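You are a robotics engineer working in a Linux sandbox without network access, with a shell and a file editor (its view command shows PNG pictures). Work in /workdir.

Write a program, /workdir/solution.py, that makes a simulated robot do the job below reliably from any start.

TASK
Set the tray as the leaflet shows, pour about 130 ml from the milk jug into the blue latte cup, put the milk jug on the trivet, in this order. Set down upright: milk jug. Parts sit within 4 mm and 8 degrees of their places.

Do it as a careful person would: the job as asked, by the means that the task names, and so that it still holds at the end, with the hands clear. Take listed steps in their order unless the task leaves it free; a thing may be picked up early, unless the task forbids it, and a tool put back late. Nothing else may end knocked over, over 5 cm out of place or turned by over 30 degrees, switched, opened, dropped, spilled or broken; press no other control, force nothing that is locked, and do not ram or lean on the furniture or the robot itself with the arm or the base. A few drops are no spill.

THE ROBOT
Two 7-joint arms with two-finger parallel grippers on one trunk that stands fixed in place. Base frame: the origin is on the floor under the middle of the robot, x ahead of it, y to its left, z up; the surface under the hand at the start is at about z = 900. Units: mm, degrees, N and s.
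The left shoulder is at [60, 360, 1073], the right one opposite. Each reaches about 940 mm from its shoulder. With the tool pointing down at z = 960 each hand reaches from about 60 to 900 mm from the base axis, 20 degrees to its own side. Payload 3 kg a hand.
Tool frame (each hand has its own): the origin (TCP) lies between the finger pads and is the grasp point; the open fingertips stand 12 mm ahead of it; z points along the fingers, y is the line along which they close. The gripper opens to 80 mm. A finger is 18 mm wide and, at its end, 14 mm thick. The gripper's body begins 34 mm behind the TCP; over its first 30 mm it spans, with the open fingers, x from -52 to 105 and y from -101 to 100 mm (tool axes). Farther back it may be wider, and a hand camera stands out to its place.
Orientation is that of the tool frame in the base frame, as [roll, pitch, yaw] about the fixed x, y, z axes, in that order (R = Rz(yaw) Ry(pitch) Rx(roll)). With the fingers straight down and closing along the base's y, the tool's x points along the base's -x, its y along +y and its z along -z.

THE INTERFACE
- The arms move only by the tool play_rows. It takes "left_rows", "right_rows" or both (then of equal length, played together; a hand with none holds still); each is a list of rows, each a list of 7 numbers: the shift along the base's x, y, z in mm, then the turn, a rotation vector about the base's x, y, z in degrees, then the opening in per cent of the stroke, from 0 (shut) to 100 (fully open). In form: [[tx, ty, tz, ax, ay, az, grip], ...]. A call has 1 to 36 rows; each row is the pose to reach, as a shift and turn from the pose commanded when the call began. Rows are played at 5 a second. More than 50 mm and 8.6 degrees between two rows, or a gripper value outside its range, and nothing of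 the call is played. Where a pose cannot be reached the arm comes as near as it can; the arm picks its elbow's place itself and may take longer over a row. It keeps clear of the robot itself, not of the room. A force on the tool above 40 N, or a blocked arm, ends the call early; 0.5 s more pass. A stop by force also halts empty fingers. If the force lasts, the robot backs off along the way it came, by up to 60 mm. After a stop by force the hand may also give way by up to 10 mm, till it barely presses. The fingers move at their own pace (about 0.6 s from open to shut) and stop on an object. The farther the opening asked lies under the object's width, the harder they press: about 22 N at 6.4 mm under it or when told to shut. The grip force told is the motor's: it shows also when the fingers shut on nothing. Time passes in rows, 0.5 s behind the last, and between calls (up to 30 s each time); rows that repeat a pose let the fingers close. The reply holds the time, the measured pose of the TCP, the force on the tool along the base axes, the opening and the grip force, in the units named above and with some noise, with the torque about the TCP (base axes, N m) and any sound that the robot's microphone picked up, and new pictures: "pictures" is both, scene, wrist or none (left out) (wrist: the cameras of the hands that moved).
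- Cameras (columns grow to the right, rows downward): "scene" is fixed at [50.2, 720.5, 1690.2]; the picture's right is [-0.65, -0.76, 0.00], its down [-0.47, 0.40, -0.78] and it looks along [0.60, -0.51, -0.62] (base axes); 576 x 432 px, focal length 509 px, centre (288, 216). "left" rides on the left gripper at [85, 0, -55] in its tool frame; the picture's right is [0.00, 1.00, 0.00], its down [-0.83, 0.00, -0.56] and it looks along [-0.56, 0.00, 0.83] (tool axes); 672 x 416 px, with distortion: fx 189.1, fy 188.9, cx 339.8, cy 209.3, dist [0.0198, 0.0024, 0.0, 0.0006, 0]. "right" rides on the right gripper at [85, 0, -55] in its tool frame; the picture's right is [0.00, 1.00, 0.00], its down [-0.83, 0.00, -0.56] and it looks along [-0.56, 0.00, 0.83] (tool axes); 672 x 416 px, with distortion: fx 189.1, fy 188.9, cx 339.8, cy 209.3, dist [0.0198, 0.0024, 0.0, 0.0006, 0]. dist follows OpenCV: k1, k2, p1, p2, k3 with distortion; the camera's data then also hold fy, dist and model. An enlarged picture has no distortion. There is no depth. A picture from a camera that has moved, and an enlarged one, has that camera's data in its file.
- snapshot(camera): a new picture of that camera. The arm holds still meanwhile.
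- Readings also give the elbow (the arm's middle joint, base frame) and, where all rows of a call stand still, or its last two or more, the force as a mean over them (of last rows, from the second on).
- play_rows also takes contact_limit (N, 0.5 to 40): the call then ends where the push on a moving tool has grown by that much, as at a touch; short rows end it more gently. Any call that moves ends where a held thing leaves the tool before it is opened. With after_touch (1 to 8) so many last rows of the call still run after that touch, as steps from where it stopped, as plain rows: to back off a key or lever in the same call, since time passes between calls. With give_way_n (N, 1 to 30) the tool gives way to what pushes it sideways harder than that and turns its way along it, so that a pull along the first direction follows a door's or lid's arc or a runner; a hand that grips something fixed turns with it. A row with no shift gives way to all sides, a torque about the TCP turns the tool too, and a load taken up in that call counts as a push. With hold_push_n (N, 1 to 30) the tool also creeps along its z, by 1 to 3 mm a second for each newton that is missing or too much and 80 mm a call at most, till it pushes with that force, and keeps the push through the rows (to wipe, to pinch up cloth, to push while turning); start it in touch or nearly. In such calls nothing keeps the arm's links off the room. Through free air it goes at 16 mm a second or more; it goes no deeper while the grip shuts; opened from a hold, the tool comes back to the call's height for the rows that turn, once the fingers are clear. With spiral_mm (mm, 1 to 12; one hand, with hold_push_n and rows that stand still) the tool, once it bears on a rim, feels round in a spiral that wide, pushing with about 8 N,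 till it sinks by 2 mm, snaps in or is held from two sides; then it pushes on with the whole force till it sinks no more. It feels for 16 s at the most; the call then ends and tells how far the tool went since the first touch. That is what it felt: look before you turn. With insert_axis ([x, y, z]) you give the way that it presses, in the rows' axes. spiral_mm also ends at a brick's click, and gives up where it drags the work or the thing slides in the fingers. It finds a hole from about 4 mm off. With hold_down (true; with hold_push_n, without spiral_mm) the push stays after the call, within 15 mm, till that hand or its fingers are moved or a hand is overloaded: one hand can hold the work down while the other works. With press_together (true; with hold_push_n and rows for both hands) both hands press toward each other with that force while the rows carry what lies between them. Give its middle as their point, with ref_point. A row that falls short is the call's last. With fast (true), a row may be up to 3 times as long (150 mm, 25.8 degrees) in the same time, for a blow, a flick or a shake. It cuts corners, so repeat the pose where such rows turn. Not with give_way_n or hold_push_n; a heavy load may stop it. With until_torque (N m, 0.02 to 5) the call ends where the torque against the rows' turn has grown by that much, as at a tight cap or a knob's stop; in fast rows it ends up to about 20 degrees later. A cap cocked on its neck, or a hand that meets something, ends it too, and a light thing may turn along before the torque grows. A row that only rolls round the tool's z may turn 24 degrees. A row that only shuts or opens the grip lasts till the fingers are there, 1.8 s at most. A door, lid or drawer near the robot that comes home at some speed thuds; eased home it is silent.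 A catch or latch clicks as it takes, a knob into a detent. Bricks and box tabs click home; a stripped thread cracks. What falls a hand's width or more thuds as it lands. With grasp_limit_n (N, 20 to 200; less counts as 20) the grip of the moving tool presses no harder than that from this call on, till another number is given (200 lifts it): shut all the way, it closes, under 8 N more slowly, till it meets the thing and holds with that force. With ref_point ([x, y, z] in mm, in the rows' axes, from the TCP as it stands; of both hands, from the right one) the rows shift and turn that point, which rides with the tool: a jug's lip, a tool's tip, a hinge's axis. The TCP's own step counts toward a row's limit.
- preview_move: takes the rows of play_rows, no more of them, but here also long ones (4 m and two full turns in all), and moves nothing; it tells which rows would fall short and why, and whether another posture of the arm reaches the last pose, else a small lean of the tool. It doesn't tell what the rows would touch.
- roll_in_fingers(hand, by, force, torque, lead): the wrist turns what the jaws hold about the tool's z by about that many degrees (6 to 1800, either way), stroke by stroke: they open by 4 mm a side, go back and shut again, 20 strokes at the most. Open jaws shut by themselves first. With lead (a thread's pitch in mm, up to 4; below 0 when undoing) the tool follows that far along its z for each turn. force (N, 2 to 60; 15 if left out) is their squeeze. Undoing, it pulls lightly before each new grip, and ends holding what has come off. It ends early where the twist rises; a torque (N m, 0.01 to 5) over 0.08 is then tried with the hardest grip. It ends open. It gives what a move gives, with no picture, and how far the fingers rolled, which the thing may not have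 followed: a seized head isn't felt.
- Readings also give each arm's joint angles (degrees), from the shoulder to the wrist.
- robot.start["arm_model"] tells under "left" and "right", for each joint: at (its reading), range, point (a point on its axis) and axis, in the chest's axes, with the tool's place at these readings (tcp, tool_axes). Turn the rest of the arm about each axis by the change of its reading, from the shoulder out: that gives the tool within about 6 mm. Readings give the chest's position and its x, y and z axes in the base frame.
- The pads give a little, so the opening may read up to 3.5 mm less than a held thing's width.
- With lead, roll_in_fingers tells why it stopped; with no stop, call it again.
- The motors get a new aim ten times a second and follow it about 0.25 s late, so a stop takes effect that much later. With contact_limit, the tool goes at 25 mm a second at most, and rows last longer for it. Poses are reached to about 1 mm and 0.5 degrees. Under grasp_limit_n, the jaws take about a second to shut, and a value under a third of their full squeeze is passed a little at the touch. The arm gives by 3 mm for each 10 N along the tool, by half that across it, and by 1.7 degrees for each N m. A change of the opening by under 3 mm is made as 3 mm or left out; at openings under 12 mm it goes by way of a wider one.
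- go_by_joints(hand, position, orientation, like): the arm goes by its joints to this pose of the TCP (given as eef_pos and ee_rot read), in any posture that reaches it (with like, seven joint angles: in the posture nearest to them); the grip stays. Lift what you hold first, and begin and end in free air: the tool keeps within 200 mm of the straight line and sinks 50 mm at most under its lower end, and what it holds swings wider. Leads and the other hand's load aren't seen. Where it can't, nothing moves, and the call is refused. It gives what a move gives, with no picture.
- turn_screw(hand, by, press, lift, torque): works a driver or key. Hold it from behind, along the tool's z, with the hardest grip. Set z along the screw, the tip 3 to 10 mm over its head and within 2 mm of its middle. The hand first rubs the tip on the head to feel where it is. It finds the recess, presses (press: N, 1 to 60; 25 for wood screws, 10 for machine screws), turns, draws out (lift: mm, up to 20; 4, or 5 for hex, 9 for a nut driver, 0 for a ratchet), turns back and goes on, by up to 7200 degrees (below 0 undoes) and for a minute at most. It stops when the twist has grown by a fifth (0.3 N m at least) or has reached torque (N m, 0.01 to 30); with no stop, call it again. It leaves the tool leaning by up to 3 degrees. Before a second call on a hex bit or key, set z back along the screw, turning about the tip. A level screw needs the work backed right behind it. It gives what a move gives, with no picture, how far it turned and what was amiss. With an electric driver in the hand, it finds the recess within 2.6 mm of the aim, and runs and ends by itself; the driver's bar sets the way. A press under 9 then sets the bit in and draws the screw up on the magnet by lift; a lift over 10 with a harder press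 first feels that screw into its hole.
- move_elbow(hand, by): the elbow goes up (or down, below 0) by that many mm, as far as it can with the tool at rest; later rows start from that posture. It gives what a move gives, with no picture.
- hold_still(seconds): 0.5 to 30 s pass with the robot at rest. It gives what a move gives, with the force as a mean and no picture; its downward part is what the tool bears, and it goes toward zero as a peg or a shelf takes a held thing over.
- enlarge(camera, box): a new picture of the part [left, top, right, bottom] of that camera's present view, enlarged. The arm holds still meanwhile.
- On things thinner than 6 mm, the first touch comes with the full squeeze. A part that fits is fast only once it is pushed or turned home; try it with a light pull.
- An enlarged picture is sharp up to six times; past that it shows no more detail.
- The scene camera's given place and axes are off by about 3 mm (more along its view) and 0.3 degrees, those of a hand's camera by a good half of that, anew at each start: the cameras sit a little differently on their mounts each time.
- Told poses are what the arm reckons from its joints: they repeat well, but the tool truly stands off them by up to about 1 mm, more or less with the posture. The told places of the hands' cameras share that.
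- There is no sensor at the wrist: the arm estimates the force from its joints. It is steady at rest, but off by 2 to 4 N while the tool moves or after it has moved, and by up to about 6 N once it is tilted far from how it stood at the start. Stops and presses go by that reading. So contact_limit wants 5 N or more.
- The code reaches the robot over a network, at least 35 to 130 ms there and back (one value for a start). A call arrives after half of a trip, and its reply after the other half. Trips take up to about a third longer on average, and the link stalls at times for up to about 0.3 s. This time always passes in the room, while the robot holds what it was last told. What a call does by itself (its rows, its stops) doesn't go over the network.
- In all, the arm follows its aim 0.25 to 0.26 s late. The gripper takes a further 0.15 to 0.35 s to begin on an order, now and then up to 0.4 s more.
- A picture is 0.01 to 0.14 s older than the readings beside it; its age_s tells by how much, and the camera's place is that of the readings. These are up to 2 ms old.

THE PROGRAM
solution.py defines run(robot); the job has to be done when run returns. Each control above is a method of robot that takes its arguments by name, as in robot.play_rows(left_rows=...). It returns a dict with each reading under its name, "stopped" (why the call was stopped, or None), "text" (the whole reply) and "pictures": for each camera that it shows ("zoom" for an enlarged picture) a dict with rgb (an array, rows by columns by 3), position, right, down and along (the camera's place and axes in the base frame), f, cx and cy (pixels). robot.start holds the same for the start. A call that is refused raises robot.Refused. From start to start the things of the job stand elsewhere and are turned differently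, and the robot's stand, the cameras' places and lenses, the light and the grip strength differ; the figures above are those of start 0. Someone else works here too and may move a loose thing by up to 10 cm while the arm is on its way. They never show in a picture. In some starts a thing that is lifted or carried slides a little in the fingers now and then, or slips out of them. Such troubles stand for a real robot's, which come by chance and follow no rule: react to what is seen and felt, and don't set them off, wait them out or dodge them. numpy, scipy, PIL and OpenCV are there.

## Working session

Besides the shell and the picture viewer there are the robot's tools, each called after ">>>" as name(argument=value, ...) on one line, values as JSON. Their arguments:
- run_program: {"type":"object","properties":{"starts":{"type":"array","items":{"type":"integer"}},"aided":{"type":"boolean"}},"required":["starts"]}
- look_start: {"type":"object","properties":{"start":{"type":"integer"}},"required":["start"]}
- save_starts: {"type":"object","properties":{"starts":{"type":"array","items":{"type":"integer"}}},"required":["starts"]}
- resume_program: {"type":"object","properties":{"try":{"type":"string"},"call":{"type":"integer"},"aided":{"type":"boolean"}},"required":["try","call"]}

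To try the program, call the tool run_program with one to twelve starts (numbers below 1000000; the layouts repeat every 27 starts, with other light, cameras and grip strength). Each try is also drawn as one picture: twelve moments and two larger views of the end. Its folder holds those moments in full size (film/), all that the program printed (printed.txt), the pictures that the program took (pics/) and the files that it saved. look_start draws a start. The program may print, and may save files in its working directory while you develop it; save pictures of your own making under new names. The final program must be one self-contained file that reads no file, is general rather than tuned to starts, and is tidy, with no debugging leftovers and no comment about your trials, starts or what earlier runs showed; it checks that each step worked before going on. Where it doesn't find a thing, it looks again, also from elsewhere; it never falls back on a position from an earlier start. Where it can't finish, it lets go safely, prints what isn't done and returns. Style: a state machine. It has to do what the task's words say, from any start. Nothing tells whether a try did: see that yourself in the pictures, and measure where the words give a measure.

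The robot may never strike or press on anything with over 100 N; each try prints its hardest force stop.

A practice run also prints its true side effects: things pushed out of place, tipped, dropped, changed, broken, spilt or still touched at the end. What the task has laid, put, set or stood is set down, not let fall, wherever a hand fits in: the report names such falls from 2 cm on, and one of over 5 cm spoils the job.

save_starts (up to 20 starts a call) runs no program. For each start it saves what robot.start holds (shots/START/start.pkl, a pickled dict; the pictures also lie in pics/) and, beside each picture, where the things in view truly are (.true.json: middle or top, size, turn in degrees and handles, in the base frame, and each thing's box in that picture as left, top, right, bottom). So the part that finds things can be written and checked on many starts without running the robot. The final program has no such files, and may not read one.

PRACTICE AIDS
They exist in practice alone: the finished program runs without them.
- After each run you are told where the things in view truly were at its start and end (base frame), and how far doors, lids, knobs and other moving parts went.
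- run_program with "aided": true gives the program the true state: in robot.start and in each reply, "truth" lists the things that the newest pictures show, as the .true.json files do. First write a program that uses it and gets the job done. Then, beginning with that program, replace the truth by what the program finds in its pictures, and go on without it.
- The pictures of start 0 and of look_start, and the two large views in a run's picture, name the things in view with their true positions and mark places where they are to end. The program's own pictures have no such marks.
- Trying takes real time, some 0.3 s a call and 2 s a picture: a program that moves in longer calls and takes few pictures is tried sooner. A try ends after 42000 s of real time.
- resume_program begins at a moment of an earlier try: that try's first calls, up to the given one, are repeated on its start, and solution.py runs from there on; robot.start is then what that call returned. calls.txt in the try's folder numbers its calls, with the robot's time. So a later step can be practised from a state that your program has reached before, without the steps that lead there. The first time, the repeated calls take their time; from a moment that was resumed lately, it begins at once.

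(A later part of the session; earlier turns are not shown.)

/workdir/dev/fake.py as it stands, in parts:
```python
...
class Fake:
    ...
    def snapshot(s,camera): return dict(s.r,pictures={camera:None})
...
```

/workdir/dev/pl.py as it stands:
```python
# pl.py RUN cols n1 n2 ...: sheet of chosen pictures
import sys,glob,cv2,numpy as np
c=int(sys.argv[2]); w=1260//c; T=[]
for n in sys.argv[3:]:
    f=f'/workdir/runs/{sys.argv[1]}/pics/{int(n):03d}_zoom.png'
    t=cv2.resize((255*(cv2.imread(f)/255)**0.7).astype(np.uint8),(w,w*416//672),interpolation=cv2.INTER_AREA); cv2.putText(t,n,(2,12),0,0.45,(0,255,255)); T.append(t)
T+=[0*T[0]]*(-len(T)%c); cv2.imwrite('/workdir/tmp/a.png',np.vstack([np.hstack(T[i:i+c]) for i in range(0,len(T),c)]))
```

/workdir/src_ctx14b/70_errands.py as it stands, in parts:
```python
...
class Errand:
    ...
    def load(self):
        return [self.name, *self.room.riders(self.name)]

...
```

>>> run_program(starts=[1027,1028,1029,1030,1031,1032,1033,1034,1035,1037])

```text
start 1027: the program ran to its end; ended at 617 s after 416 calls; force stops 0; side effects: none; picture: runs/045_start1027/film.png
truly, at the start (base frame, mm): serving board middle [551.0, 275.0, 908.0], turned -90.0 degrees; latte saucer middle [624.0, -42.0, 920.0], turned -95.0 degrees; blue latte cup middle [726.0, 334.0, 932.0], turned 110.0 degrees; biscuit dish middle [672.0, -238.0, 921.0], turned -81.0 degrees; sugar dish middle [459.0, -162.0, 919.0], turned 9.0 degrees; almond biscuit middle [567.0, -254.0, 920.0], turned -68.0 degrees; sugar lump middle [531.0, -165.0, 918.0], turned -125.0 degrees; latte spoon middle [502.0, -64.0, 923.0], turned -95.0 degrees; milk jug middle [710.0, 179.0, 955.0], turned -104.0 degrees; trivet middle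 [808.0, 24.0, 904.0], turned -93.0 degrees; crockery board middle [580.0, -110.0, 909.0], turned -95.0 degrees; two-cup button middle [849.0, 224.0, 1180.0], slid to -0.0 (shut 0.0, open 2.0)
truly, at the end (base frame, mm): serving board middle [551.0, 275.0, 908.0], turned -90.0 degrees; latte saucer middle [552.0, 352.0, 921.0], turned -40.0 degrees; blue latte cup middle [551.0, 367.0, 951.0], turned 92.0 degrees; biscuit dish middle [586.0, 226.0, 922.0], turned -100.0 degrees; sugar dish middle [586.0, 153.0, 920.0], turned 73.0 degrees; almond biscuit middle [585.0, 226.0, 929.0], turned -40.0 degrees; sugar lump middle [586.0, 153.0, 927.0], turned -89.0 degrees; latte spoon middle [499.0, 196.0, 915.0], turned -90.0 degrees; milk jug middle [798.0, 30.0, 963.0], turned 150.0 degrees; trivet middle [808.0, 24.0, 904.0], turned -93.0 degrees; crockery board middle [580.0, -110.0, 909.0], turned -95.0 degrees; two-cup button middle [849.0, 224.0, 1180.0], slid to -0.0 (shut 0.0, open 2.0)
truly, parts that move: two-cup button slides from 0 (shut) to 2 (open) mm: -0 at the start, -0 to -0 on the way, -0 at the end; power button slides from 0 (shut) to 2 (open) mm: -0 at the start, -0 to -0 on the way, -0 at the end; grind button slides from 0 (shut) to 2 (open) mm: -0 at the start, -0 to -0 on the way, -0 at the end; dose dial turns from 0 (shut) to 60 (open) degrees: 60 at the start, 60 to 60 on the way, 60 at the end; program button slides from 0 (shut) to 2 (open) mm: -0 at the start, -0 to -0 on the way, -0 at the end; one-cup button slides from 0 (shut) to 2 (open) mm: -0 at the start, -0 to -0 on the way, -0 at the end; steam wand turns from 0 (shut) to 45 (open) degrees: -0 at the start, -0 to -0 on the way, -0 at the end; steam dial turns from 0 (shut)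 to 60 (open) degrees: 0 at the start, 0 to 0 on the way, 0 at the end
latte saucer: the saucer sags in the fingers
Done, with 136 ml of milk.

start 1028: the program ran to its end; ended at 632 s after 434 calls; force stops 0; side effects: none; picture: runs/045_start1028/film.png
truly, at the start (base frame, mm): serving board middle [445.0, 214.0, 908.0], turned -92.0 degrees; latte saucer middle [534.0, -75.0, 920.0], turned -93.0 degrees; blue latte cup middle [626.0, 284.0, 932.0], turned 110.0 degrees; biscuit dish middle [599.0, -217.0, 921.0], turned 119.0 degrees; sugar dish middle [476.0, -200.0, 919.0], turned -93.0 degrees; almond biscuit middle [462.0, -306.0, 917.0], turned 21.0 degrees; sugar lump middle [347.0, -308.0, 908.0], turned -138.0 degrees; latte spoon middle [412.0, -100.0, 923.0], turned -93.0 degrees; milk jug middle [615.0, 136.0, 955.0], turned -118.0 degrees; trivet middle [719.0, -27.0, 904.0], turned -84.0 degrees; power button middle [752.0, 324.0, 1192.0], slid to -0.0 (shut 0.0, open 2.0); dose dial middle [743.0, 281.0, 1176.0], turned to 60.0 degrees (shut 0.0, open 60.0); grind button middle [746.0, 324.0, 1168.0], slid to -0.0 (shut 0.0, open 2.0); program button middle [749.0, 236.0, 1180.0], slid to -0.0 (shut 0.0, open 2.0); one-cup button middle [749.0, 205.0, 1180.0], slid to -0.0 (shut 0.0, open 2.0); two-cup button middle [749.0, 174.0, 1180.0], slid to -0.0 (shut 0.0, open 2.0)
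truly, at the end (base frame, mm): serving board middle [445.0, 214.0, 908.0], turned -92.0 degrees; latte saucer middle [449.0, 292.0, 921.0], turned -48.0 degrees; blue latte cup middle [450.0, 310.0, 951.0], turned 88.0 degrees; biscuit dish middle [477.0, 165.0, 922.0], turned -165.0 degrees; sugar dish middle [473.0, 91.0, 920.0], turned -25.0 degrees; almond biscuit middle [476.0, 165.0, 929.0], turned 152.0 degrees; sugar lump middle [472.0, 91.0, 927.0], turned -1.0 degrees; latte spoon middle [389.0, 136.0, 915.0], turned -92.0 degrees; milk jug middle [710.0, -24.0, 963.0], turned 167.0 degrees; trivet middle [719.0, -27.0, 904.0], turned -84.0 degrees; power button middle [752.0, 324.0, 1192.0], slid to -0.0 (shut 0.0, open 2.0); dose dial middle [743.0, 281.0, 1176.0], turned to 60.0 degrees (shut 0.0, open 60.0); grind button middle [746.0, 324.0, 1168.0], slid to -0.0 (shut 0.0, open 2.0); program button middle [749.0, 236.0, 1180.0], slid to -0.0 (shut 0.0, open 2.0); one-cup button middle [749.0, 205.0, 1180.0], slid to -0.0 (shut 0.0, open 2.0); two-cup button middle [749.0, 174.0, 1180.0], slid to -0.0 (shut 0.0, open 2.0)
truly, parts that move: power button slides from 0 (shut) to 2 (open) mm: -0 at the start, -0 to -0 on the way, -0 at the end; dose dial turns from 0 (shut) to 60 (open) degrees: 60 at the start, 60 to 60 on the way, 60 at the end; grind button slides from 0 (shut) to 2 (open) mm: -0 at the start, -0 to -0 on the way, -0 at the end; program button slides from 0 (shut) to 2 (open) mm: -0 at the start, -0 to -0 on the way, -0 at the end; one-cup button slides from 0 (shut) to 2 (open) mm: -0 at the start, -0 to -0 on the way, -0 at the end; two-cup button slides from 0 (shut) to 2 (open) mm: -0 at the start, -0 to -0 on the way, -0 at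 the end; steam wand turns from 0 (shut) to 45 (open) degrees: -0 at the start, -0 to -0 on the way, -0 at the end; top coffee cabinet drawer slides from 0 (shut) to 475 (open) mm: 0 at the start, 0 to 0 on the way, 0 at the end
latte saucer: the latte saucer doesn't sit right
Done, with 128 ml of milk.

start 1029: the program ran to its end; ended at 577 s after 406 calls; force stops 0; side effects: none; picture: runs/045_start1029/film.png
truly, at the start (base frame, mm): serving board middle [485.0, 226.0, 908.0], turned -92.0 degrees; latte saucer middle [560.0, -66.0, 920.0], turned -90.0 degrees; blue latte cup middle [666.0, 290.0, 932.0], turned 104.0 degrees; biscuit dish middle [596.0, -300.0, 918.0], turned -113.0 degrees; sugar dish middle [652.0, -205.0, 915.0], turned -84.0 degrees; almond biscuit middle [466.0, -304.0, 915.0], turned -118.0 degrees; sugar lump middle [461.0, -206.0, 918.0], turned 119.0 degrees; latte spoon middle [440.0, -97.0, 923.0], turned -90.0 degrees; milk jug middle [666.0, 127.0, 955.0], turned -113.0 degrees; trivet middle [747.0, -74.0, 904.0], turned -46.0 degrees; dose dial middle [793.0, 281.0, 1176.0], turned to 60.0 degrees (shut 0.0, open 60.0); power button middle [802.0, 324.0, 1192.0], slid to -0.0 (shut 0.0, open 2.0); grind button middle [796.0, 324.0, 1168.0], slid to -0.0 (shut 0.0, open 2.0); program button middle [799.0, 236.0, 1180.0], slid to -0.0 (shut 0.0, open 2.0); one-cup button middle [799.0, 205.0, 1180.0], slid to -0.0 (shut 0.0, open 2.0); two-cup button middle [799.0, 174.0, 1180.0], slid to -0.0 (shut 0.0, open 2.0)
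truly, at the end (base frame, mm): serving board middle [486.0, 226.0, 908.0], turned -91.0 degrees; latte saucer middle [486.0, 304.0, 921.0], turned -33.0 degrees; blue latte cup middle [488.0, 321.0, 951.0], turned 89.0 degrees; biscuit dish middle [519.0, 177.0, 922.0], turned -43.0 degrees; sugar dish middle [517.0, 102.0, 920.0], turned -10.0 degrees; almond biscuit middle [520.0, 177.0, 929.0], turned -30.0 degrees; sugar lump middle [516.0, 102.0, 927.0], turned 178.0 degrees; latte spoon middle [430.0, 149.0, 915.0], turned -88.0 degrees; milk jug middle [719.0, -28.0, 963.0], turned 149.0 degrees; trivet middle [729.0, -35.0, 904.0], turned -46.0 degrees; dose dial middle [793.0, 281.0, 1176.0], turned to 60.0 degrees (shut 0.0, open 60.0); power button middle [802.0, 324.0, 1192.0], slid to -0.0 (shut 0.0, open 2.0); grind button middle [796.0, 324.0, 1168.0], slid to -0.0 (shut 0.0, open 2.0); program button middle [799.0, 236.0, 1180.0], slid to -0.0 (shut 0.0, open 2.0); one-cup button middle [799.0, 205.0, 1180.0], slid to -0.0 (shut 0.0, open 2.0); two-cup button middle [799.0, 174.0, 1180.0], slid to -0.0 (shut 0.0, open 2.0)
truly, parts that move: dose dial turns from 0 (shut) to 60 (open) degrees: 60 at the start, 60 to 60 on the way, 60 at the end; power button slides from 0 (shut) to 2 (open) mm: -0 at the start, -0 to -0 on the way, -0 at the end; grind button slides from 0 (shut) to 2 (open) mm: -0 at the start, -0 to -0 on the way, -0 at the end; program button slides from 0 (shut) to 2 (open) mm: -0 at the start, -0 to -0 on the way, -0 at the end; one-cup button slides from 0 (shut) to 2 (open) mm: -0 at the start, -0 to -0 on the way, -0 at the end; two-cup button slides from 0 (shut) to 2 (open) mm: -0 at the start, -0 to -0 on the way, -0 at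 the end; steam wand turns from 0 (shut) to 45 (open) degrees: -0 at the start, -0 to -0 on the way, -0 at the end; steam dial turns from 0 (shut) to 60 (open) degrees: 0 at the start, 0 to 0 on the way, 0 at the end
Done, with 130 ml of milk.

start 1030: the program ran to its end; ended at 669 s after 434 calls; force stops 0; side effects: none; picture: runs/045_start1030/film.png
truly, at the start (base frame, mm): serving board middle [545.0, 176.0, 908.0], turned -89.0 degrees; latte saucer middle [648.0, -140.0, 920.0], turned -159.0 degrees; blue latte cup middle [725.0, 233.0, 932.0], turned 106.0 degrees; biscuit dish middle [656.0, -269.0, 921.0], turned -85.0 degrees; sugar dish middle [569.0, -327.0, 919.0], turned 155.0 degrees; almond biscuit middle [680.0, -346.0, 920.0], turned -93.0 degrees; sugar lump middle [514.0, -99.0, 918.0], turned 118.0 degrees; latte spoon middle [493.0, -185.0, 923.0], turned -85.0 degrees; milk jug middle [715.0, 86.0, 955.0], turned -118.0 degrees; trivet middle [856.0, -96.0, 904.0], turned 101.0 degrees; power button middle [852.0, 274.0, 1192.0], slid to -0.0 (shut 0.0, open 2.0); grind button middle [846.0, 274.0, 1168.0], slid to -0.0 (shut 0.0, open 2.0); dose dial middle [843.0, 231.0, 1176.0], turned to 60.0 degrees (shut 0.0, open 60.0); program button middle [849.0, 186.0, 1180.0], slid to -0.0 (shut 0.0, open 2.0); crockery board middle [579.0, -218.0, 909.0], turned -85.0 degrees; one-cup button middle [849.0, 155.0, 1180.0], slid to -0.0 (shut 0.0, open 2.0)
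truly, at the end (base frame, mm): serving board middle [544.0, 176.0, 908.0], turned -89.0 degrees; latte saucer middle [542.0, 253.0, 921.0], turned -99.0 degrees; blue latte cup middle [542.0, 269.0, 951.0], turned 92.0 degrees; biscuit dish middle [580.0, 129.0, 922.0], turned -29.0 degrees; sugar dish middle [580.0, 55.0, 920.0], turned -177.0 degrees; almond biscuit middle [579.0, 129.0, 929.0], turned -12.0 degrees; sugar lump middle [578.0, 54.0, 927.0], turned 91.0 degrees; latte spoon middle [494.0, 95.0, 915.0], turned -88.0 degrees; milk jug middle [852.0, -48.0, 963.0], turned 151.0 degrees; trivet middle [863.0, -54.0, 904.0], turned 101.0 degrees; power button middle [852.0, 274.0, 1192.0], slid to -0.0 (shut 0.0, open 2.0); grind button middle [846.0, 274.0, 1168.0], slid to -0.0 (shut 0.0, open 2.0); dose dial middle [843.0, 231.0, 1176.0], turned to 60.0 degrees (shut 0.0, open 60.0); program button middle [849.0, 186.0, 1180.0], slid to -0.0 (shut 0.0, open 2.0); crockery board middle [579.0, -218.0, 909.0], turned -85.0 degrees; one-cup button middle [849.0, 155.0, 1180.0], slid to -0.0 (shut 0.0, open 2.0)
truly, parts that move: power button slides from 0 (shut) to 2 (open) mm: -0 at the start, -0 to -0 on the way, -0 at the end; grind button slides from 0 (shut) to 2 (open) mm: -0 at the start, -0 to -0 on the way, -0 at the end; dose dial turns from 0 (shut) to 60 (open) degrees: 60 at the start, 60 to 60 on the way, 60 at the end; program button slides from 0 (shut) to 2 (open) mm: -0 at the start, -0 to -0 on the way, -0 at the end; one-cup button slides from 0 (shut) to 2 (open) mm: -0 at the start, -0 to -0 on the way, -0 at the end; two-cup button slides from 0 (shut) to 2 (open) mm: -0 at the start, -0 to -0 on the way, -0 at the end; steam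 wand turns from 0 (shut) to 45 (open) degrees: -0 at the start, -0 to -0 on the way, -0 at the end; steam dial turns from 0 (shut) to 60 (open) degrees: 0 at the start, 0 to 0 on the way, 0 at the end
blue latte cup: there is no way to the place of the blue latte cup
blue latte cup: there is no way to the place of the blue latte cup
blue latte cup: there is no way to the place of the blue latte cup
blue latte cup: there is no way to the place of the blue latte cup
Done, with 129 ml of milk.

start 1031: the program ran to its end; ended at 735 s after 455 calls; force stops 0; side effects: none; picture: runs/045_start1031/film.png
truly, at the start (base frame, mm): serving board middle [600.0, 262.0, 908.0], turned -90.0 degrees; latte saucer middle [696.0, -21.0, 920.0], turned 124.0 degrees; blue latte cup middle [776.0, 334.0, 932.0], turned 110.0 degrees; biscuit dish middle [740.0, -196.0, 921.0], turned 175.0 degrees; sugar dish middle [584.0, -263.0, 915.0], turned 31.0 degrees; almond biscuit middle [645.0, -186.0, 920.0], turned 52.0 degrees; sugar lump middle [522.0, 8.0, 918.0], turned 94.0 degrees; latte spoon middle [556.0, -58.0, 923.0], turned -90.0 degrees; milk jug middle [765.0, 187.0, 955.0], turned -118.0 degrees; trivet middle [908.0, 8.0, 904.0], turned -73.0 degrees; crockery board middle [639.0, -98.0, 909.0], turned -90.0 degrees; dose dial middle [893.0, 331.0, 1176.0], turned to 60.0 degrees (shut 0.0, open 60.0); grind button middle [896.0, 374.0, 1168.0], slid to -0.0 (shut 0.0, open 2.0); program button middle [899.0, 286.0, 1180.0], slid to -0.0 (shut 0.0, open 2.0); one-cup button middle [899.0, 255.0, 1180.0], slid to -0.0 (shut 0.0, open 2.0); two-cup button middle [899.0, 224.0, 1180.0], slid to -0.0 (shut 0.0, open 2.0)
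truly, at the end (base frame, mm): serving board middle [601.0, 263.0, 908.0], turned -90.0 degrees; latte saucer middle [603.0, 341.0, 921.0], turned -148.0 degrees; blue latte cup middle [602.0, 357.0, 951.0], turned 92.0 degrees; biscuit dish middle [635.0, 215.0, 922.0], turned -96.0 degrees; sugar dish middle [634.0, 141.0, 920.0], turned 176.0 degrees; almond biscuit middle [635.0, 214.0, 929.0], turned 145.0 degrees; sugar lump middle [633.0, 141.0, 927.0], turned 89.0 degrees; latte spoon middle [548.0, 183.0, 915.0], turned -90.0 degrees; milk jug middle [898.0, 14.0, 963.0], turned 150.0 degrees; trivet middle [908.0, 8.0, 904.0], turned -73.0 degrees; crockery board middle [639.0, -98.0, 909.0], turned -90.0 degrees; dose dial middle [893.0, 331.0, 1176.0], turned to 60.0 degrees (shut 0.0, open 60.0); grind button middle [896.0, 374.0, 1168.0], slid to -0.0 (shut 0.0, open 2.0); program button middle [899.0, 286.0, 1180.0], slid to -0.0 (shut 0.0, open 2.0); one-cup button middle [899.0, 255.0, 1180.0], slid to -0.0 (shut 0.0, open 2.0); two-cup button middle [899.0, 224.0, 1180.0], slid to -0.0 (shut 0.0, open 2.0)
truly, parts that move: dose dial turns from 0 (shut) to 60 (open) degrees: 60 at the start, 60 to 60 on the way, 60 at the end; grind button slides from 0 (shut) to 2 (open) mm: -0 at the start, -0 to -0 on the way, -0 at the end; program button slides from 0 (shut) to 2 (open) mm: -0 at the start, -0 to -0 on the way, -0 at the end; one-cup button slides from 0 (shut) to 2 (open) mm: -0 at the start, -0 to -0 on the way, -0 at the end; two-cup button slides from 0 (shut) to 2 (open) mm: -0 at the start, -0 to -0 on the way, -0 at the end; steam wand turns from 0 (shut) to 45 (open) degrees: -0 at the start, -0 to -0 on the way, -0 at the end; steam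 dial turns from 0 (shut) to 60 (open) degrees: 0 at the start, 0 to 0 on the way, 0 at the end; top coffee cabinet drawer slides from 0 (shut) to 475 (open) mm: 0 at the start, 0 to 0 on the way, 0 at the end
latte saucer: the latte saucer is not where it was
blue latte cup: the left arm fell short
Done, with 135 ml of milk.

start 1032: the program ran to its end; ended at 549 s after 378 calls; force stops 0; side effects: none; picture: runs/045_start1032/film.png
truly, at the start (base frame, mm): serving board middle [605.0, 110.0, 908.0], turned -90.0 degrees; latte saucer middle [712.0, -182.0, 920.0], turned 95.0 degrees; blue latte cup middle [776.0, 184.0, 932.0], turned 110.0 degrees; biscuit dish middle [521.0, -103.0, 921.0], turned -1.0 degrees; sugar dish middle [525.0, -413.0, 915.0], turned -150.0 degrees; almond biscuit middle [624.0, -299.0, 920.0], turned 46.0 degrees; sugar lump middle [753.0, -368.0, 918.0], turned 178.0 degrees; latte spoon middle [558.0, -206.0, 923.0], turned -87.0 degrees; milk jug middle [765.0, 37.0, 955.0], turned -118.0 degrees; trivet middle [893.0, -134.0, 904.0], turned -91.0 degrees; grind button middle [896.0, 224.0, 1168.0], slid to -0.0 (shut 0.0, open 2.0); power button middle [902.0, 224.0, 1192.0], slid to -0.0 (shut 0.0, open 2.0); dose dial middle [893.0, 181.0, 1176.0], turned to 60.0 degrees (shut 0.0, open 60.0); program button middle [899.0, 136.0, 1180.0], slid to -0.0 (shut 0.0, open 2.0); one-cup button middle [899.0, 105.0, 1180.0], slid to -0.0 (shut 0.0, open 2.0); two-cup button middle [899.0, 74.0, 1180.0], slid to -0.0 (shut 0.0, open 2.0)
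truly, at the end (base frame, mm): serving board middle [605.0, 110.0, 908.0], turned -90.0 degrees; latte saucer middle [605.0, 189.0, 921.0], turned 76.0 degrees; blue latte cup middle [605.0, 206.0, 951.0], turned 90.0 degrees; biscuit dish middle [638.0, 62.0, 922.0], turned 27.0 degrees; sugar dish middle [639.0, -12.0, 920.0], turned -81.0 degrees; almond biscuit middle [638.0, 63.0, 929.0], turned 105.0 degrees; sugar lump middle [637.0, -12.0, 927.0], turned -180.0 degrees; latte spoon middle [552.0, 29.0, 915.0], turned -88.0 degrees; milk jug middle [884.0, -127.0, 963.0], turned 150.0 degrees; trivet middle [893.0, -134.0, 904.0], turned -91.0 degrees; grind button middle [896.0, 224.0, 1168.0], slid to -0.0 (shut 0.0, open 2.0); power button middle [902.0, 224.0, 1192.0], slid to -0.0 (shut 0.0, open 2.0); dose dial middle [893.0, 181.0, 1176.0], turned to 60.0 degrees (shut 0.0, open 60.0); program button middle [899.0, 136.0, 1180.0], slid to -0.0 (shut 0.0, open 2.0); one-cup button middle [899.0, 105.0, 1180.0], slid to -0.0 (shut 0.0, open 2.0); two-cup button middle [899.0, 74.0, 1180.0], slid to -0.0 (shut 0.0, open 2.0)
truly, parts that move: grind button slides from 0 (shut) to 2 (open) mm: -0 at the start, -0 to -0 on the way, -0 at the end; power button slides from 0 (shut) to 2 (open) mm: -0 at the start, -0 to -0 on the way, -0 at the end; dose dial turns from 0 (shut) to 60 (open) degrees: 60 at the start, 60 to 60 on the way, 60 at the end; program button slides from 0 (shut) to 2 (open) mm: -0 at the start, -0 to -0 on the way, -0 at the end; one-cup button slides from 0 (shut) to 2 (open) mm: -0 at the start, -0 to -0 on the way, -0 at the end; two-cup button slides from 0 (shut) to 2 (open) mm: -0 at the start, -0 to -0 on the way, -0 at the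 end; steam wand turns from 0 (shut) to 45 (open) degrees: -0 at the start, -0 to -0 on the way, -0 at the end; steam dial turns from 0 (shut) to 60 (open) degrees: 0 at the start, 0 to 0 on the way, 0 at the end
Done, with 134 ml of milk.

start 1033: the program ran to its end; ended at 570 s after 400 calls; force stops 0; side effects: none; picture: runs/045_start1033/film.png
truly, at the start (base frame, mm): serving board middle [593.0, 64.0, 908.0], turned -89.0 degrees; latte saucer middle [668.0, -223.0, 920.0], turned -90.0 degrees; blue latte cup middle [776.0, 134.0, 932.0], turned 110.0 degrees; biscuit dish middle [512.0, -449.0, 921.0], turned 175.0 degrees; sugar dish middle [540.0, -151.0, 919.0], turned -105.0 degrees; almond biscuit middle [500.0, -334.0, 915.0], turned 14.0 degrees; sugar lump middle [622.0, -409.0, 918.0], turned 149.0 degrees; latte spoon middle [548.0, -255.0, 923.0], turned -90.0 degrees; milk jug middle [765.0, -14.0, 955.0], turned -118.0 degrees; trivet middle [847.0, -198.0, 904.0], turned 39.0 degrees; crockery board middle [630.0, -295.0, 909.0], turned -90.0 degrees; dose dial middle [893.0, 131.0, 1176.0], turned to 60.0 degrees (shut 0.0, open 60.0)
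truly, at the end (base frame, mm): serving board middle [594.0, 63.0, 908.0], turned -89.0 degrees; latte saucer middle [593.0, 140.0, 921.0], turned -83.0 degrees; blue latte cup middle [593.0, 158.0, 951.0], turned 91.0 degrees; biscuit dish middle [628.0, 15.0, 922.0], turned -107.0 degrees; sugar dish middle [629.0, -58.0, 920.0], turned -76.0 degrees; almond biscuit middle [629.0, 14.0, 929.0], turned 125.0 degrees; sugar lump middle [629.0, -57.0, 927.0], turned 92.0 degrees; latte spoon middle [542.0, -18.0, 915.0], turned -88.0 degrees; milk jug middle [822.0, -151.0, 963.0], turned 151.0 degrees; trivet middle [831.0, -157.0, 904.0], turned 39.0 degrees; crockery board middle [634.0, -296.0, 909.0], turned -90.0 degrees; dose dial middle [893.0, 131.0, 1176.0], turned to 60.0 degrees (shut 0.0, open 60.0)
truly, parts that move: dose dial turns from 0 (shut) to 60 (open) degrees: 60 at the start, 60 to 60 on the way, 60 at the end; two-cup button slides from 0 (shut) to 2 (open) mm: -0 at the start, -0 to -0 on the way, -0 at the end; one-cup button slides from 0 (shut) to 2 (open) mm: -0 at the start, -0 to -0 on the way, -0 at the end; steam wand turns from 0 (shut) to 45 (open) degrees: -0 at the start, -0 to -0 on the way, -0 at the end; steam dial turns from 0 (shut) to 60 (open) degrees: 0 at the start, 0 to 0 on the way, 0 at the end; program button slides from 0 (shut) to 2 (open) mm: -0 at the start, -0 to -0 on the way, -0 at the end; power button slides from 0 (shut) to 2 (open) mm: -0 at the start, -0 to -0 on the way, -0 at the end; grind button slides from 0 (shut) to 2 (open) mm: -0 at the start, -0 to -0 on the way, -0 at the end
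sugar lump: the sugar lump is not where it was
Done, with 137 ml of milk.

start 1034: the program ran to its end; ended at 547 s after 385 calls; force stops 0; side effects: none; picture: runs/045_start1034/film.png
truly, at the start (base frame, mm): serving board middle [605.0, 210.0, 908.0], turned -90.0 degrees; latte saucer middle [706.0, -70.0, 920.0], turned -63.0 degrees; blue latte cup middle [776.0, 284.0, 932.0], turned 110.0 degrees; biscuit dish middle [706.0, -237.0, 921.0], turned 171.0 degrees; sugar dish middle [623.0, -209.0, 919.0], turned -86.0 degrees; almond biscuit middle [630.0, -283.0, 920.0], turned -116.0 degrees; sugar lump middle [752.0, -312.0, 912.0], turned -31.0 degrees; latte spoon middle [546.0, -117.0, 923.0], turned -86.0 degrees; milk jug middle [765.0, 137.0, 955.0], turned -118.0 degrees; trivet middle [882.0, -22.0, 904.0], turned -92.0 degrees; two-cup button middle [899.0, 174.0, 1180.0], slid to -0.0 (shut 0.0, open 2.0)
truly, at the end (base frame, mm): serving board middle [605.0, 210.0, 908.0], turned -90.0 degrees; latte saucer middle [604.0, 289.0, 921.0], turned -81.0 degrees; blue latte cup middle [604.0, 306.0, 951.0], turned 91.0 degrees; biscuit dish middle [638.0, 163.0, 922.0], turned 160.0 degrees; sugar dish middle [638.0, 89.0, 920.0], turned -63.0 degrees; almond biscuit middle [638.0, 162.0, 929.0], turned -65.0 degrees; sugar lump middle [639.0, 89.0, 927.0], turned -1.0 degrees; latte spoon middle [550.0, 129.0, 915.0], turned -91.0 degrees; milk jug middle [871.0, -16.0, 963.0], turned 150.0 degrees; trivet middle [882.0, -22.0, 904.0], turned -92.0 degrees; dose dial middle [893.0, 281.0, 1176.0], turned to 60.0 degrees (shut 0.0, open 60.0); program button middle [899.0, 236.0, 1180.0], slid to -0.0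 (shut 0.0, open 2.0); one-cup button middle [899.0, 205.0, 1180.0], slid to -0.0 (shut 0.0, open 2.0); two-cup button middle [899.0, 174.0, 1180.0], slid to -0.0 (shut 0.0, open 2.0); grind button middle [896.0, 324.0, 1168.0], slid to -0.0 (shut 0.0, open 2.0); power button middle [902.0, 324.0, 1192.0], slid to -0.0 (shut 0.0, open 2.0)
truly, parts that move: two-cup button slides from 0 (shut) to 2 (open) mm: -0 at the start, -0 to -0 on the way, -0 at the end; steam wand turns from 0 (shut) to 45 (open) degrees: -0 at the start, -0 to -0 on the way, -0 at the end; grind size dial turns from 0 (shut) to 60 (open) degrees: -60 at the start, -60 to -60 on the way, -60 at the end; steam dial turns from 0 (shut) to 60 (open) degrees: 0 at the start, 0 to 0 on the way, 0 at the end; top coffee cabinet drawer slides from 0 (shut) to 475 (open) mm: 0 at the start, 0 to 0 on the way, 0 at the end; second coffee cabinet drawer slides from 0 (shut) to 475 (open) mm: 0 at the start, 0 to 0 on the way, 0 at the end; dose dial turns from 0 (shut) to 60 (open) degrees: 60 at the start, 60 to 60 on the way, 60 at the end; program button slides from 0 (shut) to 2 (open) mm: -0 at the start, -0 to -0 on the way, -0 at the end
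Done, with 134 ml of milk.

start 1035: the program ran to its end; ended at 2120 s after 888 calls; force stops 0; side effects: spilled 5 ml or g; something was spilt; picture: runs/045_start1035/film.png
truly, at the start (base frame, mm): serving board middle [539.0, 60.0, 908.0], turned -87.0 degrees; latte saucer middle [630.0, -227.0, 920.0], turned -94.0 degrees; blue latte cup middle [726.0, 134.0, 932.0], turned 110.0 degrees; biscuit dish middle [685.0, -439.0, 921.0], turned 29.0 degrees; sugar dish middle [588.0, -343.0, 919.0], turned 166.0 degrees; almond biscuit middle [594.0, -421.0, 920.0], turned -40.0 degrees; sugar lump middle [673.0, -367.0, 918.0], turned -110.0 degrees; latte spoon middle [508.0, -250.0, 923.0], turned -94.0 degrees; milk jug middle [715.0, -14.0, 955.0], turned -118.0 degrees; trivet middle [836.0, -227.0, 904.0], turned -105.0 degrees; power button middle [852.0, 174.0, 1192.0], slid to -0.0 (shut 0.0, open 2.0); grind button middle [846.0, 174.0, 1168.0], slid to -0.0 (shut 0.0, open 2.0); dose dial middle [843.0, 131.0, 1176.0], turned to 60.0 degrees (shut 0.0, open 60.0); program button middle [849.0, 86.0, 1180.0], slid to -0.0 (shut 0.0, open 2.0); one-cup button middle [849.0, 55.0, 1180.0], slid to -0.0 (shut 0.0, open 2.0); two-cup button middle [849.0, 24.0, 1180.0], slid to -0.0 (shut 0.0, open 2.0)
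truly, at the end (base frame, mm): serving board middle [538.0, 60.0, 908.0], turned -87.0 degrees; latte saucer middle [535.0, 139.0, 921.0], turned -145.0 degrees; blue latte cup middle [666.0, 73.0, 930.0], turned 127.0 degrees; biscuit dish middle [575.0, 15.0, 922.0], turned 93.0 degrees; sugar dish middle [578.0, -59.0, 920.0], turned -153.0 degrees; almond biscuit middle [577.0, 15.0, 929.0], turned 23.0 degrees; sugar lump middle [577.0, -59.0, 927.0], turned -86.0 degrees; latte spoon middle [490.0, -21.0, 915.0], turned -88.0 degrees; milk jug middle [720.0, -21.0, 955.0], turned -117.0 degrees; trivet middle [850.0, -185.0, 904.0], turned -104.0 degrees; power button middle [852.0, 174.0, 1192.0], slid to -0.0 (shut 0.0, open 2.0); grind button middle [846.0, 174.0, 1168.0], slid to -0.0 (shut 0.0, open 2.0); dose dial middle [843.0, 131.0, 1176.0], turned to 60.0 degrees (shut 0.0, open 60.0); program button middle [849.0, 86.0, 1180.0], slid to -0.0 (shut 0.0, open 2.0); one-cup button middle [849.0, 55.0, 1180.0], slid to -0.0 (shut 0.0, open 2.0); two-cup button middle [849.0, 24.0, 1180.0], slid to -0.0 (shut 0.0, open 2.0)
truly, parts that move: power button slides from 0 (shut) to 2 (open) mm: -0 at the start, -0 to -0 on the way, -0 at the end; grind button slides from 0 (shut) to 2 (open) mm: -0 at the start, -0 to -0 on the way, -0 at the end; dose dial turns from 0 (shut) to 60 (open) degrees: 60 at the start, 60 to 60 on the way, 60 at the end; program button slides from 0 (shut) to 2 (open) mm: -0 at the start, -0 to -0 on the way, -0 at the end; one-cup button slides from 0 (shut) to 2 (open) mm: -0 at the start, -0 to -0 on the way, -0 at the end; two-cup button slides from 0 (shut) to 2 (open) mm: -0 at the start, -0 to -0 on the way, -0 at the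 end; steam wand turns from 0 (shut) to 45 (open) degrees: -0 at the start, -0 to -0 on the way, -0 at the end; steam dial turns from 0 (shut) to 60 (open) degrees: 0 at the start, 0 to 0 on the way, 0 at the end
latte saucer: the right arm was stopped: stopped in row 5 (right hand): the held thing left the tool; the commanded pose is now the measured one
latte saucer: the latte saucer is not where it was
sugar lump: the right arm was stopped: stopped in row 4 (right hand): the held thing left the tool; the commanded pose is now the measured one
blue latte cup: the right arm was stopped: stopped in row 10 (right hand): the held thing left the tool; the commanded pose is now the measured one
blue latte cup: can't find the blue latte cup
blue latte cup: can't find the blue latte cup
blue latte cup: can't find the blue latte cup
blue latte cup: can't find the blue latte cup
blue latte cup: can't find the blue latte cup
blue latte cup: can't find the blue latte cup
blue latte cup: can't find the blue latte cup
blue latte cup: can't find the blue latte cup
blue latte cup: can't find the blue latte cup
blue latte cup: can't find the blue latte cup
Not done: the blue latte cup is not in its place; the milk jug is not in its place; the milk is not poured

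start 1037: the program ran to its end; ended at 2167 s after 866 calls; force stops 0; side effects: spilled 17 ml or g; something was spilt; picture: runs/045_start1037/film.png
truly, at the start (base frame, mm): serving board middle [505.0, 110.0, 908.0], turned -90.0 degrees; latte saucer middle [593.0, -165.0, 920.0], turned -89.0 degrees; blue latte cup middle [676.0, 184.0, 932.0], turned 110.0 degrees; biscuit dish middle [646.0, -293.0, 921.0], turned -113.0 degrees; sugar dish middle [427.0, -400.0, 915.0], turned -40.0 degrees; almond biscuit middle [589.0, -406.0, 915.0], turned 78.0 degrees; sugar lump middle [514.0, -269.0, 918.0], turned 162.0 degrees; latte spoon middle [473.0, -198.0, 923.0], turned -89.0 degrees; milk jug middle [665.0, 36.0, 955.0], turned -118.0 degrees; trivet middle [794.0, -143.0, 904.0], turned 27.0 degrees; dose dial middle [793.0, 181.0, 1176.0], turned to 60.0 degrees (shut 0.0, open 60.0); program button middle [799.0, 136.0, 1180.0], slid to -0.0 (shut 0.0, open 2.0); one-cup button middle [799.0, 105.0, 1180.0], slid to -0.0 (shut 0.0, open 2.0); grind button middle [796.0, 224.0, 1168.0], slid to -0.0 (shut 0.0, open 2.0); two-cup button middle [799.0, 74.0, 1180.0], slid to -0.0 (shut 0.0, open 2.0); power button middle [802.0, 224.0, 1192.0], slid to -0.0 (shut 0.0, open 2.0)
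truly, at the end (base frame, mm): serving board middle [505.0, 110.0, 908.0], turned -90.0 degrees; latte saucer middle [504.0, 188.0, 921.0], turned -33.0 degrees; blue latte cup middle [625.0, 207.0, 934.0], turned 116.0 degrees; biscuit dish middle [539.0, 63.0, 922.0], turned -60.0 degrees; sugar dish middle [538.0, -12.0, 920.0], turned 77.0 degrees; almond biscuit middle [540.0, 62.0, 929.0], turned 154.0 degrees; sugar lump middle [537.0, -13.0, 927.0], turned 180.0 degrees; latte spoon middle [452.0, 31.0, 915.0], turned -91.0 degrees; milk jug middle [665.0, 36.0, 955.0], turned -118.0 degrees; trivet middle [794.0, -143.0, 904.0], turned 27.0 degrees; dose dial middle [793.0, 181.0, 1176.0], turned to 60.0 degrees (shut 0.0, open 60.0); program button middle [799.0, 136.0, 1180.0], slid to -0.0 (shut 0.0, open 2.0); one-cup button middle [799.0, 105.0, 1180.0], slid to -0.0 (shut 0.0, open 2.0); grind button middle [796.0, 224.0, 1168.0], slid to -0.0 (shut 0.0, open 2.0); two-cup button middle [799.0, 74.0, 1180.0], slid to -0.0 (shut 0.0, open 2.0); power button middle [802.0, 224.0, 1192.0], slid to -0.0 (shut 0.0, open 2.0)
truly, parts that move: dose dial turns from 0 (shut) to 60 (open) degrees: 60 at the start, 60 to 60 on the way, 60 at the end; program button slides from 0 (shut) to 2 (open) mm: -0 at the start, -0 to -0 on the way, -0 at the end; one-cup button slides from 0 (shut) to 2 (open) mm: -0 at the start, -0 to -0 on the way, -0 at the end; grind button slides from 0 (shut) to 2 (open) mm: -0 at the start, -0 to -0 on the way, -0 at the end; two-cup button slides from 0 (shut) to 2 (open) mm: -0 at the start, -0 to -0 on the way, -0 at the end; power button slides from 0 (shut) to 2 (open) mm: -0 at the start, -0 to -0 on the way, -0 at the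 end; steam wand turns from 0 (shut) to 45 (open) degrees: -0 at the start, -0 to -0 on the way, -0 at the end; steam dial turns from 0 (shut) to 60 (open) degrees: 0 at the start, 0 to 0 on the way, 0 at the end
blue latte cup: the right arm was stopped: stopped in row 8 (right hand): the held thing left the tool; the commanded pose is now the measured one
blue latte cup: can't find the blue latte cup
blue latte cup: can't find the blue latte cup
blue latte cup: can't find the blue latte cup
blue latte cup: can't find the blue latte cup
blue latte cup: can't find the blue latte cup
blue latte cup: can't find the blue latte cup
blue latte cup: there is no way to take the blue latte cup
blue latte cup: can't find the blue latte cup
blue latte cup: can't find the blue latte cup
blue latte cup: can't find the blue latte cup
trivet: there is no way to take the trivet
trivet: there is no way to take the trivet
trivet: there is no way to take the trivet
Not done: the blue latte cup is not in its place; the milk jug is not in its place; the milk is not poured
```

```bash
cd /workdir; ls runs/045_start1035/film | head -20; for s in 1035 1037; do python3 - $s <<'E'
import json,glob,numpy as np,sys
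k=0
for f in sorted(glob.glob(f'/workdir/runs/045_start{sys.argv[1]}/pics/*_zoom.json'),key=lambda f:int(f.split('/')[-1].split('_')[0])):
    j=json.load(open(f)); n=int(f.split('/')[-1].split('_')[0])
    p=np.array(j['position']); R=np.array([j['right'],j['down'],j['along']]).T; d=R@np.array([(336-j['cx'])/j['f'],(208-j['cy'])/j['f'],1]); h=p+d*(930-p[2])/d[2]
    c={'1035':(726,134),'1037':(676,184)}[sys.argv[1]]
    if k or n>200 and np.hypot(*(h[:2]-c))<50 and p[2]<1200:
        k+=1
        if k<17: print(n,*p.round().astype(int),'>',*h[:2].round().astype(int),end=' | ')
print('\n')
E
done
```

```text
00_0s.png
01_81s.png
02_119s.png
03_195s.png
04_310s.png
05_438s.png
06_730s.png
07_969s.png
08_1220s.png
09_1523s.png
10_1793s.png
11_2120s.png
301 635 -27 1053 > 750 153 | 303 726 41 1075 > 732 133 | 310 739 36 1065 > 728 155 | 315 520 260 1320 > 624 45 | 316 519 -130 1319 > 678 31 | 317 519 260 1320 > 683 70 | 319 519 -130 1319 > 685 63 | 322 619 235 1240 > 670 131 | 323 620 -105 1239 > 669 -3 | 324 619 235 1240 > 683 82 | 326 620 -105 1239 > 684 60 | 329 389 256 1229 > 596 170 | 330 389 -124 1230 > 590 -40 | 331 389 256 1229 > 657 70 | 333 389 -124 1230 > 671 82 | 336 428 6 1320 > 428 -289 | 

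266 580 38 1081 > 685 184 | 269 656 103 1081 > 679 187 | 274 674 99 1075 > 678 203 | 279 423 376 1320 > 529 161 | 280 424 -13 1320 > 582 147 | 281 423 376 1320 > 633 198 | 283 423 -13 1320 > 635 185 | 286 523 352 1240 > 572 249 | 287 523 12 1240 > 571 115 | 288 523 352 1240 > 647 214 | 290 523 12 1240 > 650 201 | 293 294 371 1231 > 490 286 | 294 294 -9 1230 > 468 77 | 295 294 371 1231 > 646 192 | 297 294 -9 1230 > 668 188 | 298 294 371 1231 > 785 8 | 
```

```bash
cd /workdir && python3 dev/pl.py 045_start1035 4 310 315 317 326 && cp tmp/a.png tmp/b.png && python3 dev/pl.py 045_start1037 4 274 279 281 290 && python3 -c "
import cv2,numpy as np
cv2.imwrite('tmp/a.png',np.vstack([cv2.imread('tmp/b.png'),cv2.imread('tmp/a.png')]))"
```

```text
(no output)
```

View /workdir/tmp/a.png

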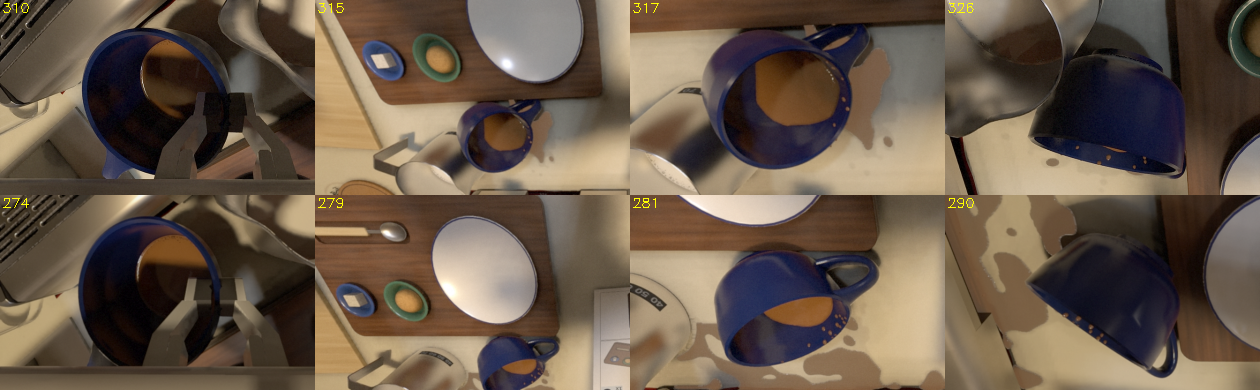

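```bash
cd /workdir && for s in 1035 1037; do python3 - $s <<'E'
import json,glob,sys
s=sys.argv[1]; fs=sorted(glob.glob(f'/workdir/runs/045_start{s}/pics/*_zoom.json'),key=lambda f:int(f.split('/')[-1].split('_')[0]))
C=[l.split() for l in open(f'/workdir/runs/045_start{s}/calls.txt')]; E=[int(c[0]) for c in C if c[3]=='enlarge']
n={'1035':310,'1037':274}[s]; i=[int(f.split('/')[-1].split('_')[0]) for f in fs].index(n); c=E[i]
print(s,len(fs),len(E),[' '.join(x[:2])+x[3][0] for x in C[c-6:c+6]])
E
done; cat dev/rp.py | head -40; grep -h "track cup.*held" runs/03[3-9]_*/dev.txt | sed 's/.*track cup//; s/True [^ ]* //' | cut -c1-75 | awk '{print $(NF-4)}' | paste -s | cut -c1-900
```

```text
1035 600 600 ['271 382.2p', '272 383.0p', '273 384.9p', '274 386.9p', '275 388.3p', '276 388.4e', '277 392.2p', '278 393.8p', '279 396.5p', '280 399.1p', '281 399.2e', '282 399.3e']
1037 601 601 ['239 364.9e', '240 366.3p', '241 368.2p', '242 370.4p', '243 371.7p', '244 371.8e', '245 375.2p', '246 376.8p', '247 379.4p', '248 381.3p', '249 381.4e', '250 381.4e']
# rp.py RUN [ncalls]: replays a logged (y0) run offline through the current src; reports memory and divergence
import sys,resource,time; sys.path.insert(0,'/workdir/dev')
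from b2 import *
class End(BaseException): pass
class Replay:
    class Refused(Exception): pass
    def __init__(s,run,stop):
        d=f'/workdir/runs/{run}/'; s.T=pickle.load(open(d+'trace.pkl','rb')); s.P={e['call']:e['pic'] for e in pickle.load(open(d+'log.pkl','rb')) if e['call']<=stop}; s.n=0; s.stop=stop
        s.start=pickle.load(open(d+'start.pkl','rb'))
    def __getattr__(s,name):
        def f(**a):
            if s.n>=min(s.stop,len(s.T)): raise End('end')
            t=s.T[s.n]; s.n+=1
            if t['name']!=name or set(a)!=set(t['args']): raise End(f'diverged at {s.n}: {name} vs {t["name"]}')
            r=dict(t['state']); r['pictures']={}
            if name=='enlarge': p=s.P[s.n]; r['pictures']['zoom']={**p,'rgb':cv2.imdecode(p['png'],1)}
            return r
        return f
def replay(run,stop=9999,verbose=False):
    r=Replay(run,stop); job=Service(r); state=job.choose_step
    try:
        while state:
            reset(); n=state.__name__; t=time.process_time()
            try: state=state()
            except Trouble as e: state=job.take_setback(e)
            if verbose and n!='choose_step': print(f'{n}@{r.n}:{rss()}MB/{time.process_time()-t:.0f}s',end=' ',flush=True)
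    except End as e: print(e)
    return job,r
if __name__=='__main__':
    print('base',rss()); replay(sys.argv[1],int(sys.argv[2]) if len(sys.argv)>2 else 9999,True)
0.7/0	0.2/0	0.9/0	0.4/1	1.1/1	0.4/1	1.0/1	1.0/0	0.1/0	0.2/0	1.2/1	0.5/0	1.0/1	0.0/0	0.7/1	0.3/0	0.4/0	4.4/5	1.6/2	0.2/0	0.5/1	0.7/1	0.5/0	0.4/1	1.0/1	1.0/1	0.9/1	0.6/0	0.7/1	0.6/1	0.5/0	1.4/2	0.2/1	0.7/1	0.5/1	0.9/1	0.5/0
```

```bash
cd /workdir && cat > solution.py <<'E'
def run(robot):
    s=robot.start
    print({k:v for k,v in s.items() if k.startswith('right') or k in('sound','sounds','heard')}, list(s)); print(s.get('text','')[-400:])
    r=robot.snapshot(camera='right'); tr=r.get('truth')
    print([(t['centre'],t['yaw'],t['tilt']) for t in (tr['things'] if isinstance(tr,dict) else tr) if 'cup' in t['name'][-3:]])
E
python3 - <<'E'
import json,numpy as np
for s,n in((1037,274),(1035,310)):
    j=json.load(open(f'/workdir/runs/045_start{s}/pics/{n}_zoom.json')); R=np.array([j['right'],j['down'],j['along']]).T; M=np.array([[0,1,0],[-0.83,0,-0.56],[-0.56,0,0.83]]).T; T=R@M.T
    print(s,(np.array(j['position'])-T@[85,0,-55]).round(1),T.round(2).T.tolist())
E
```

```text
1037 [653.4 132.9 981.8] [[0.61, -0.55, 0.58], [-0.57, -0.8, -0.17], [0.56, -0.23, -0.8]]
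1035 [702.7  80.7 981.8] [[0.7, -0.59, 0.4], [-0.57, -0.8, -0.18], [0.42, -0.1, -0.9]]
```

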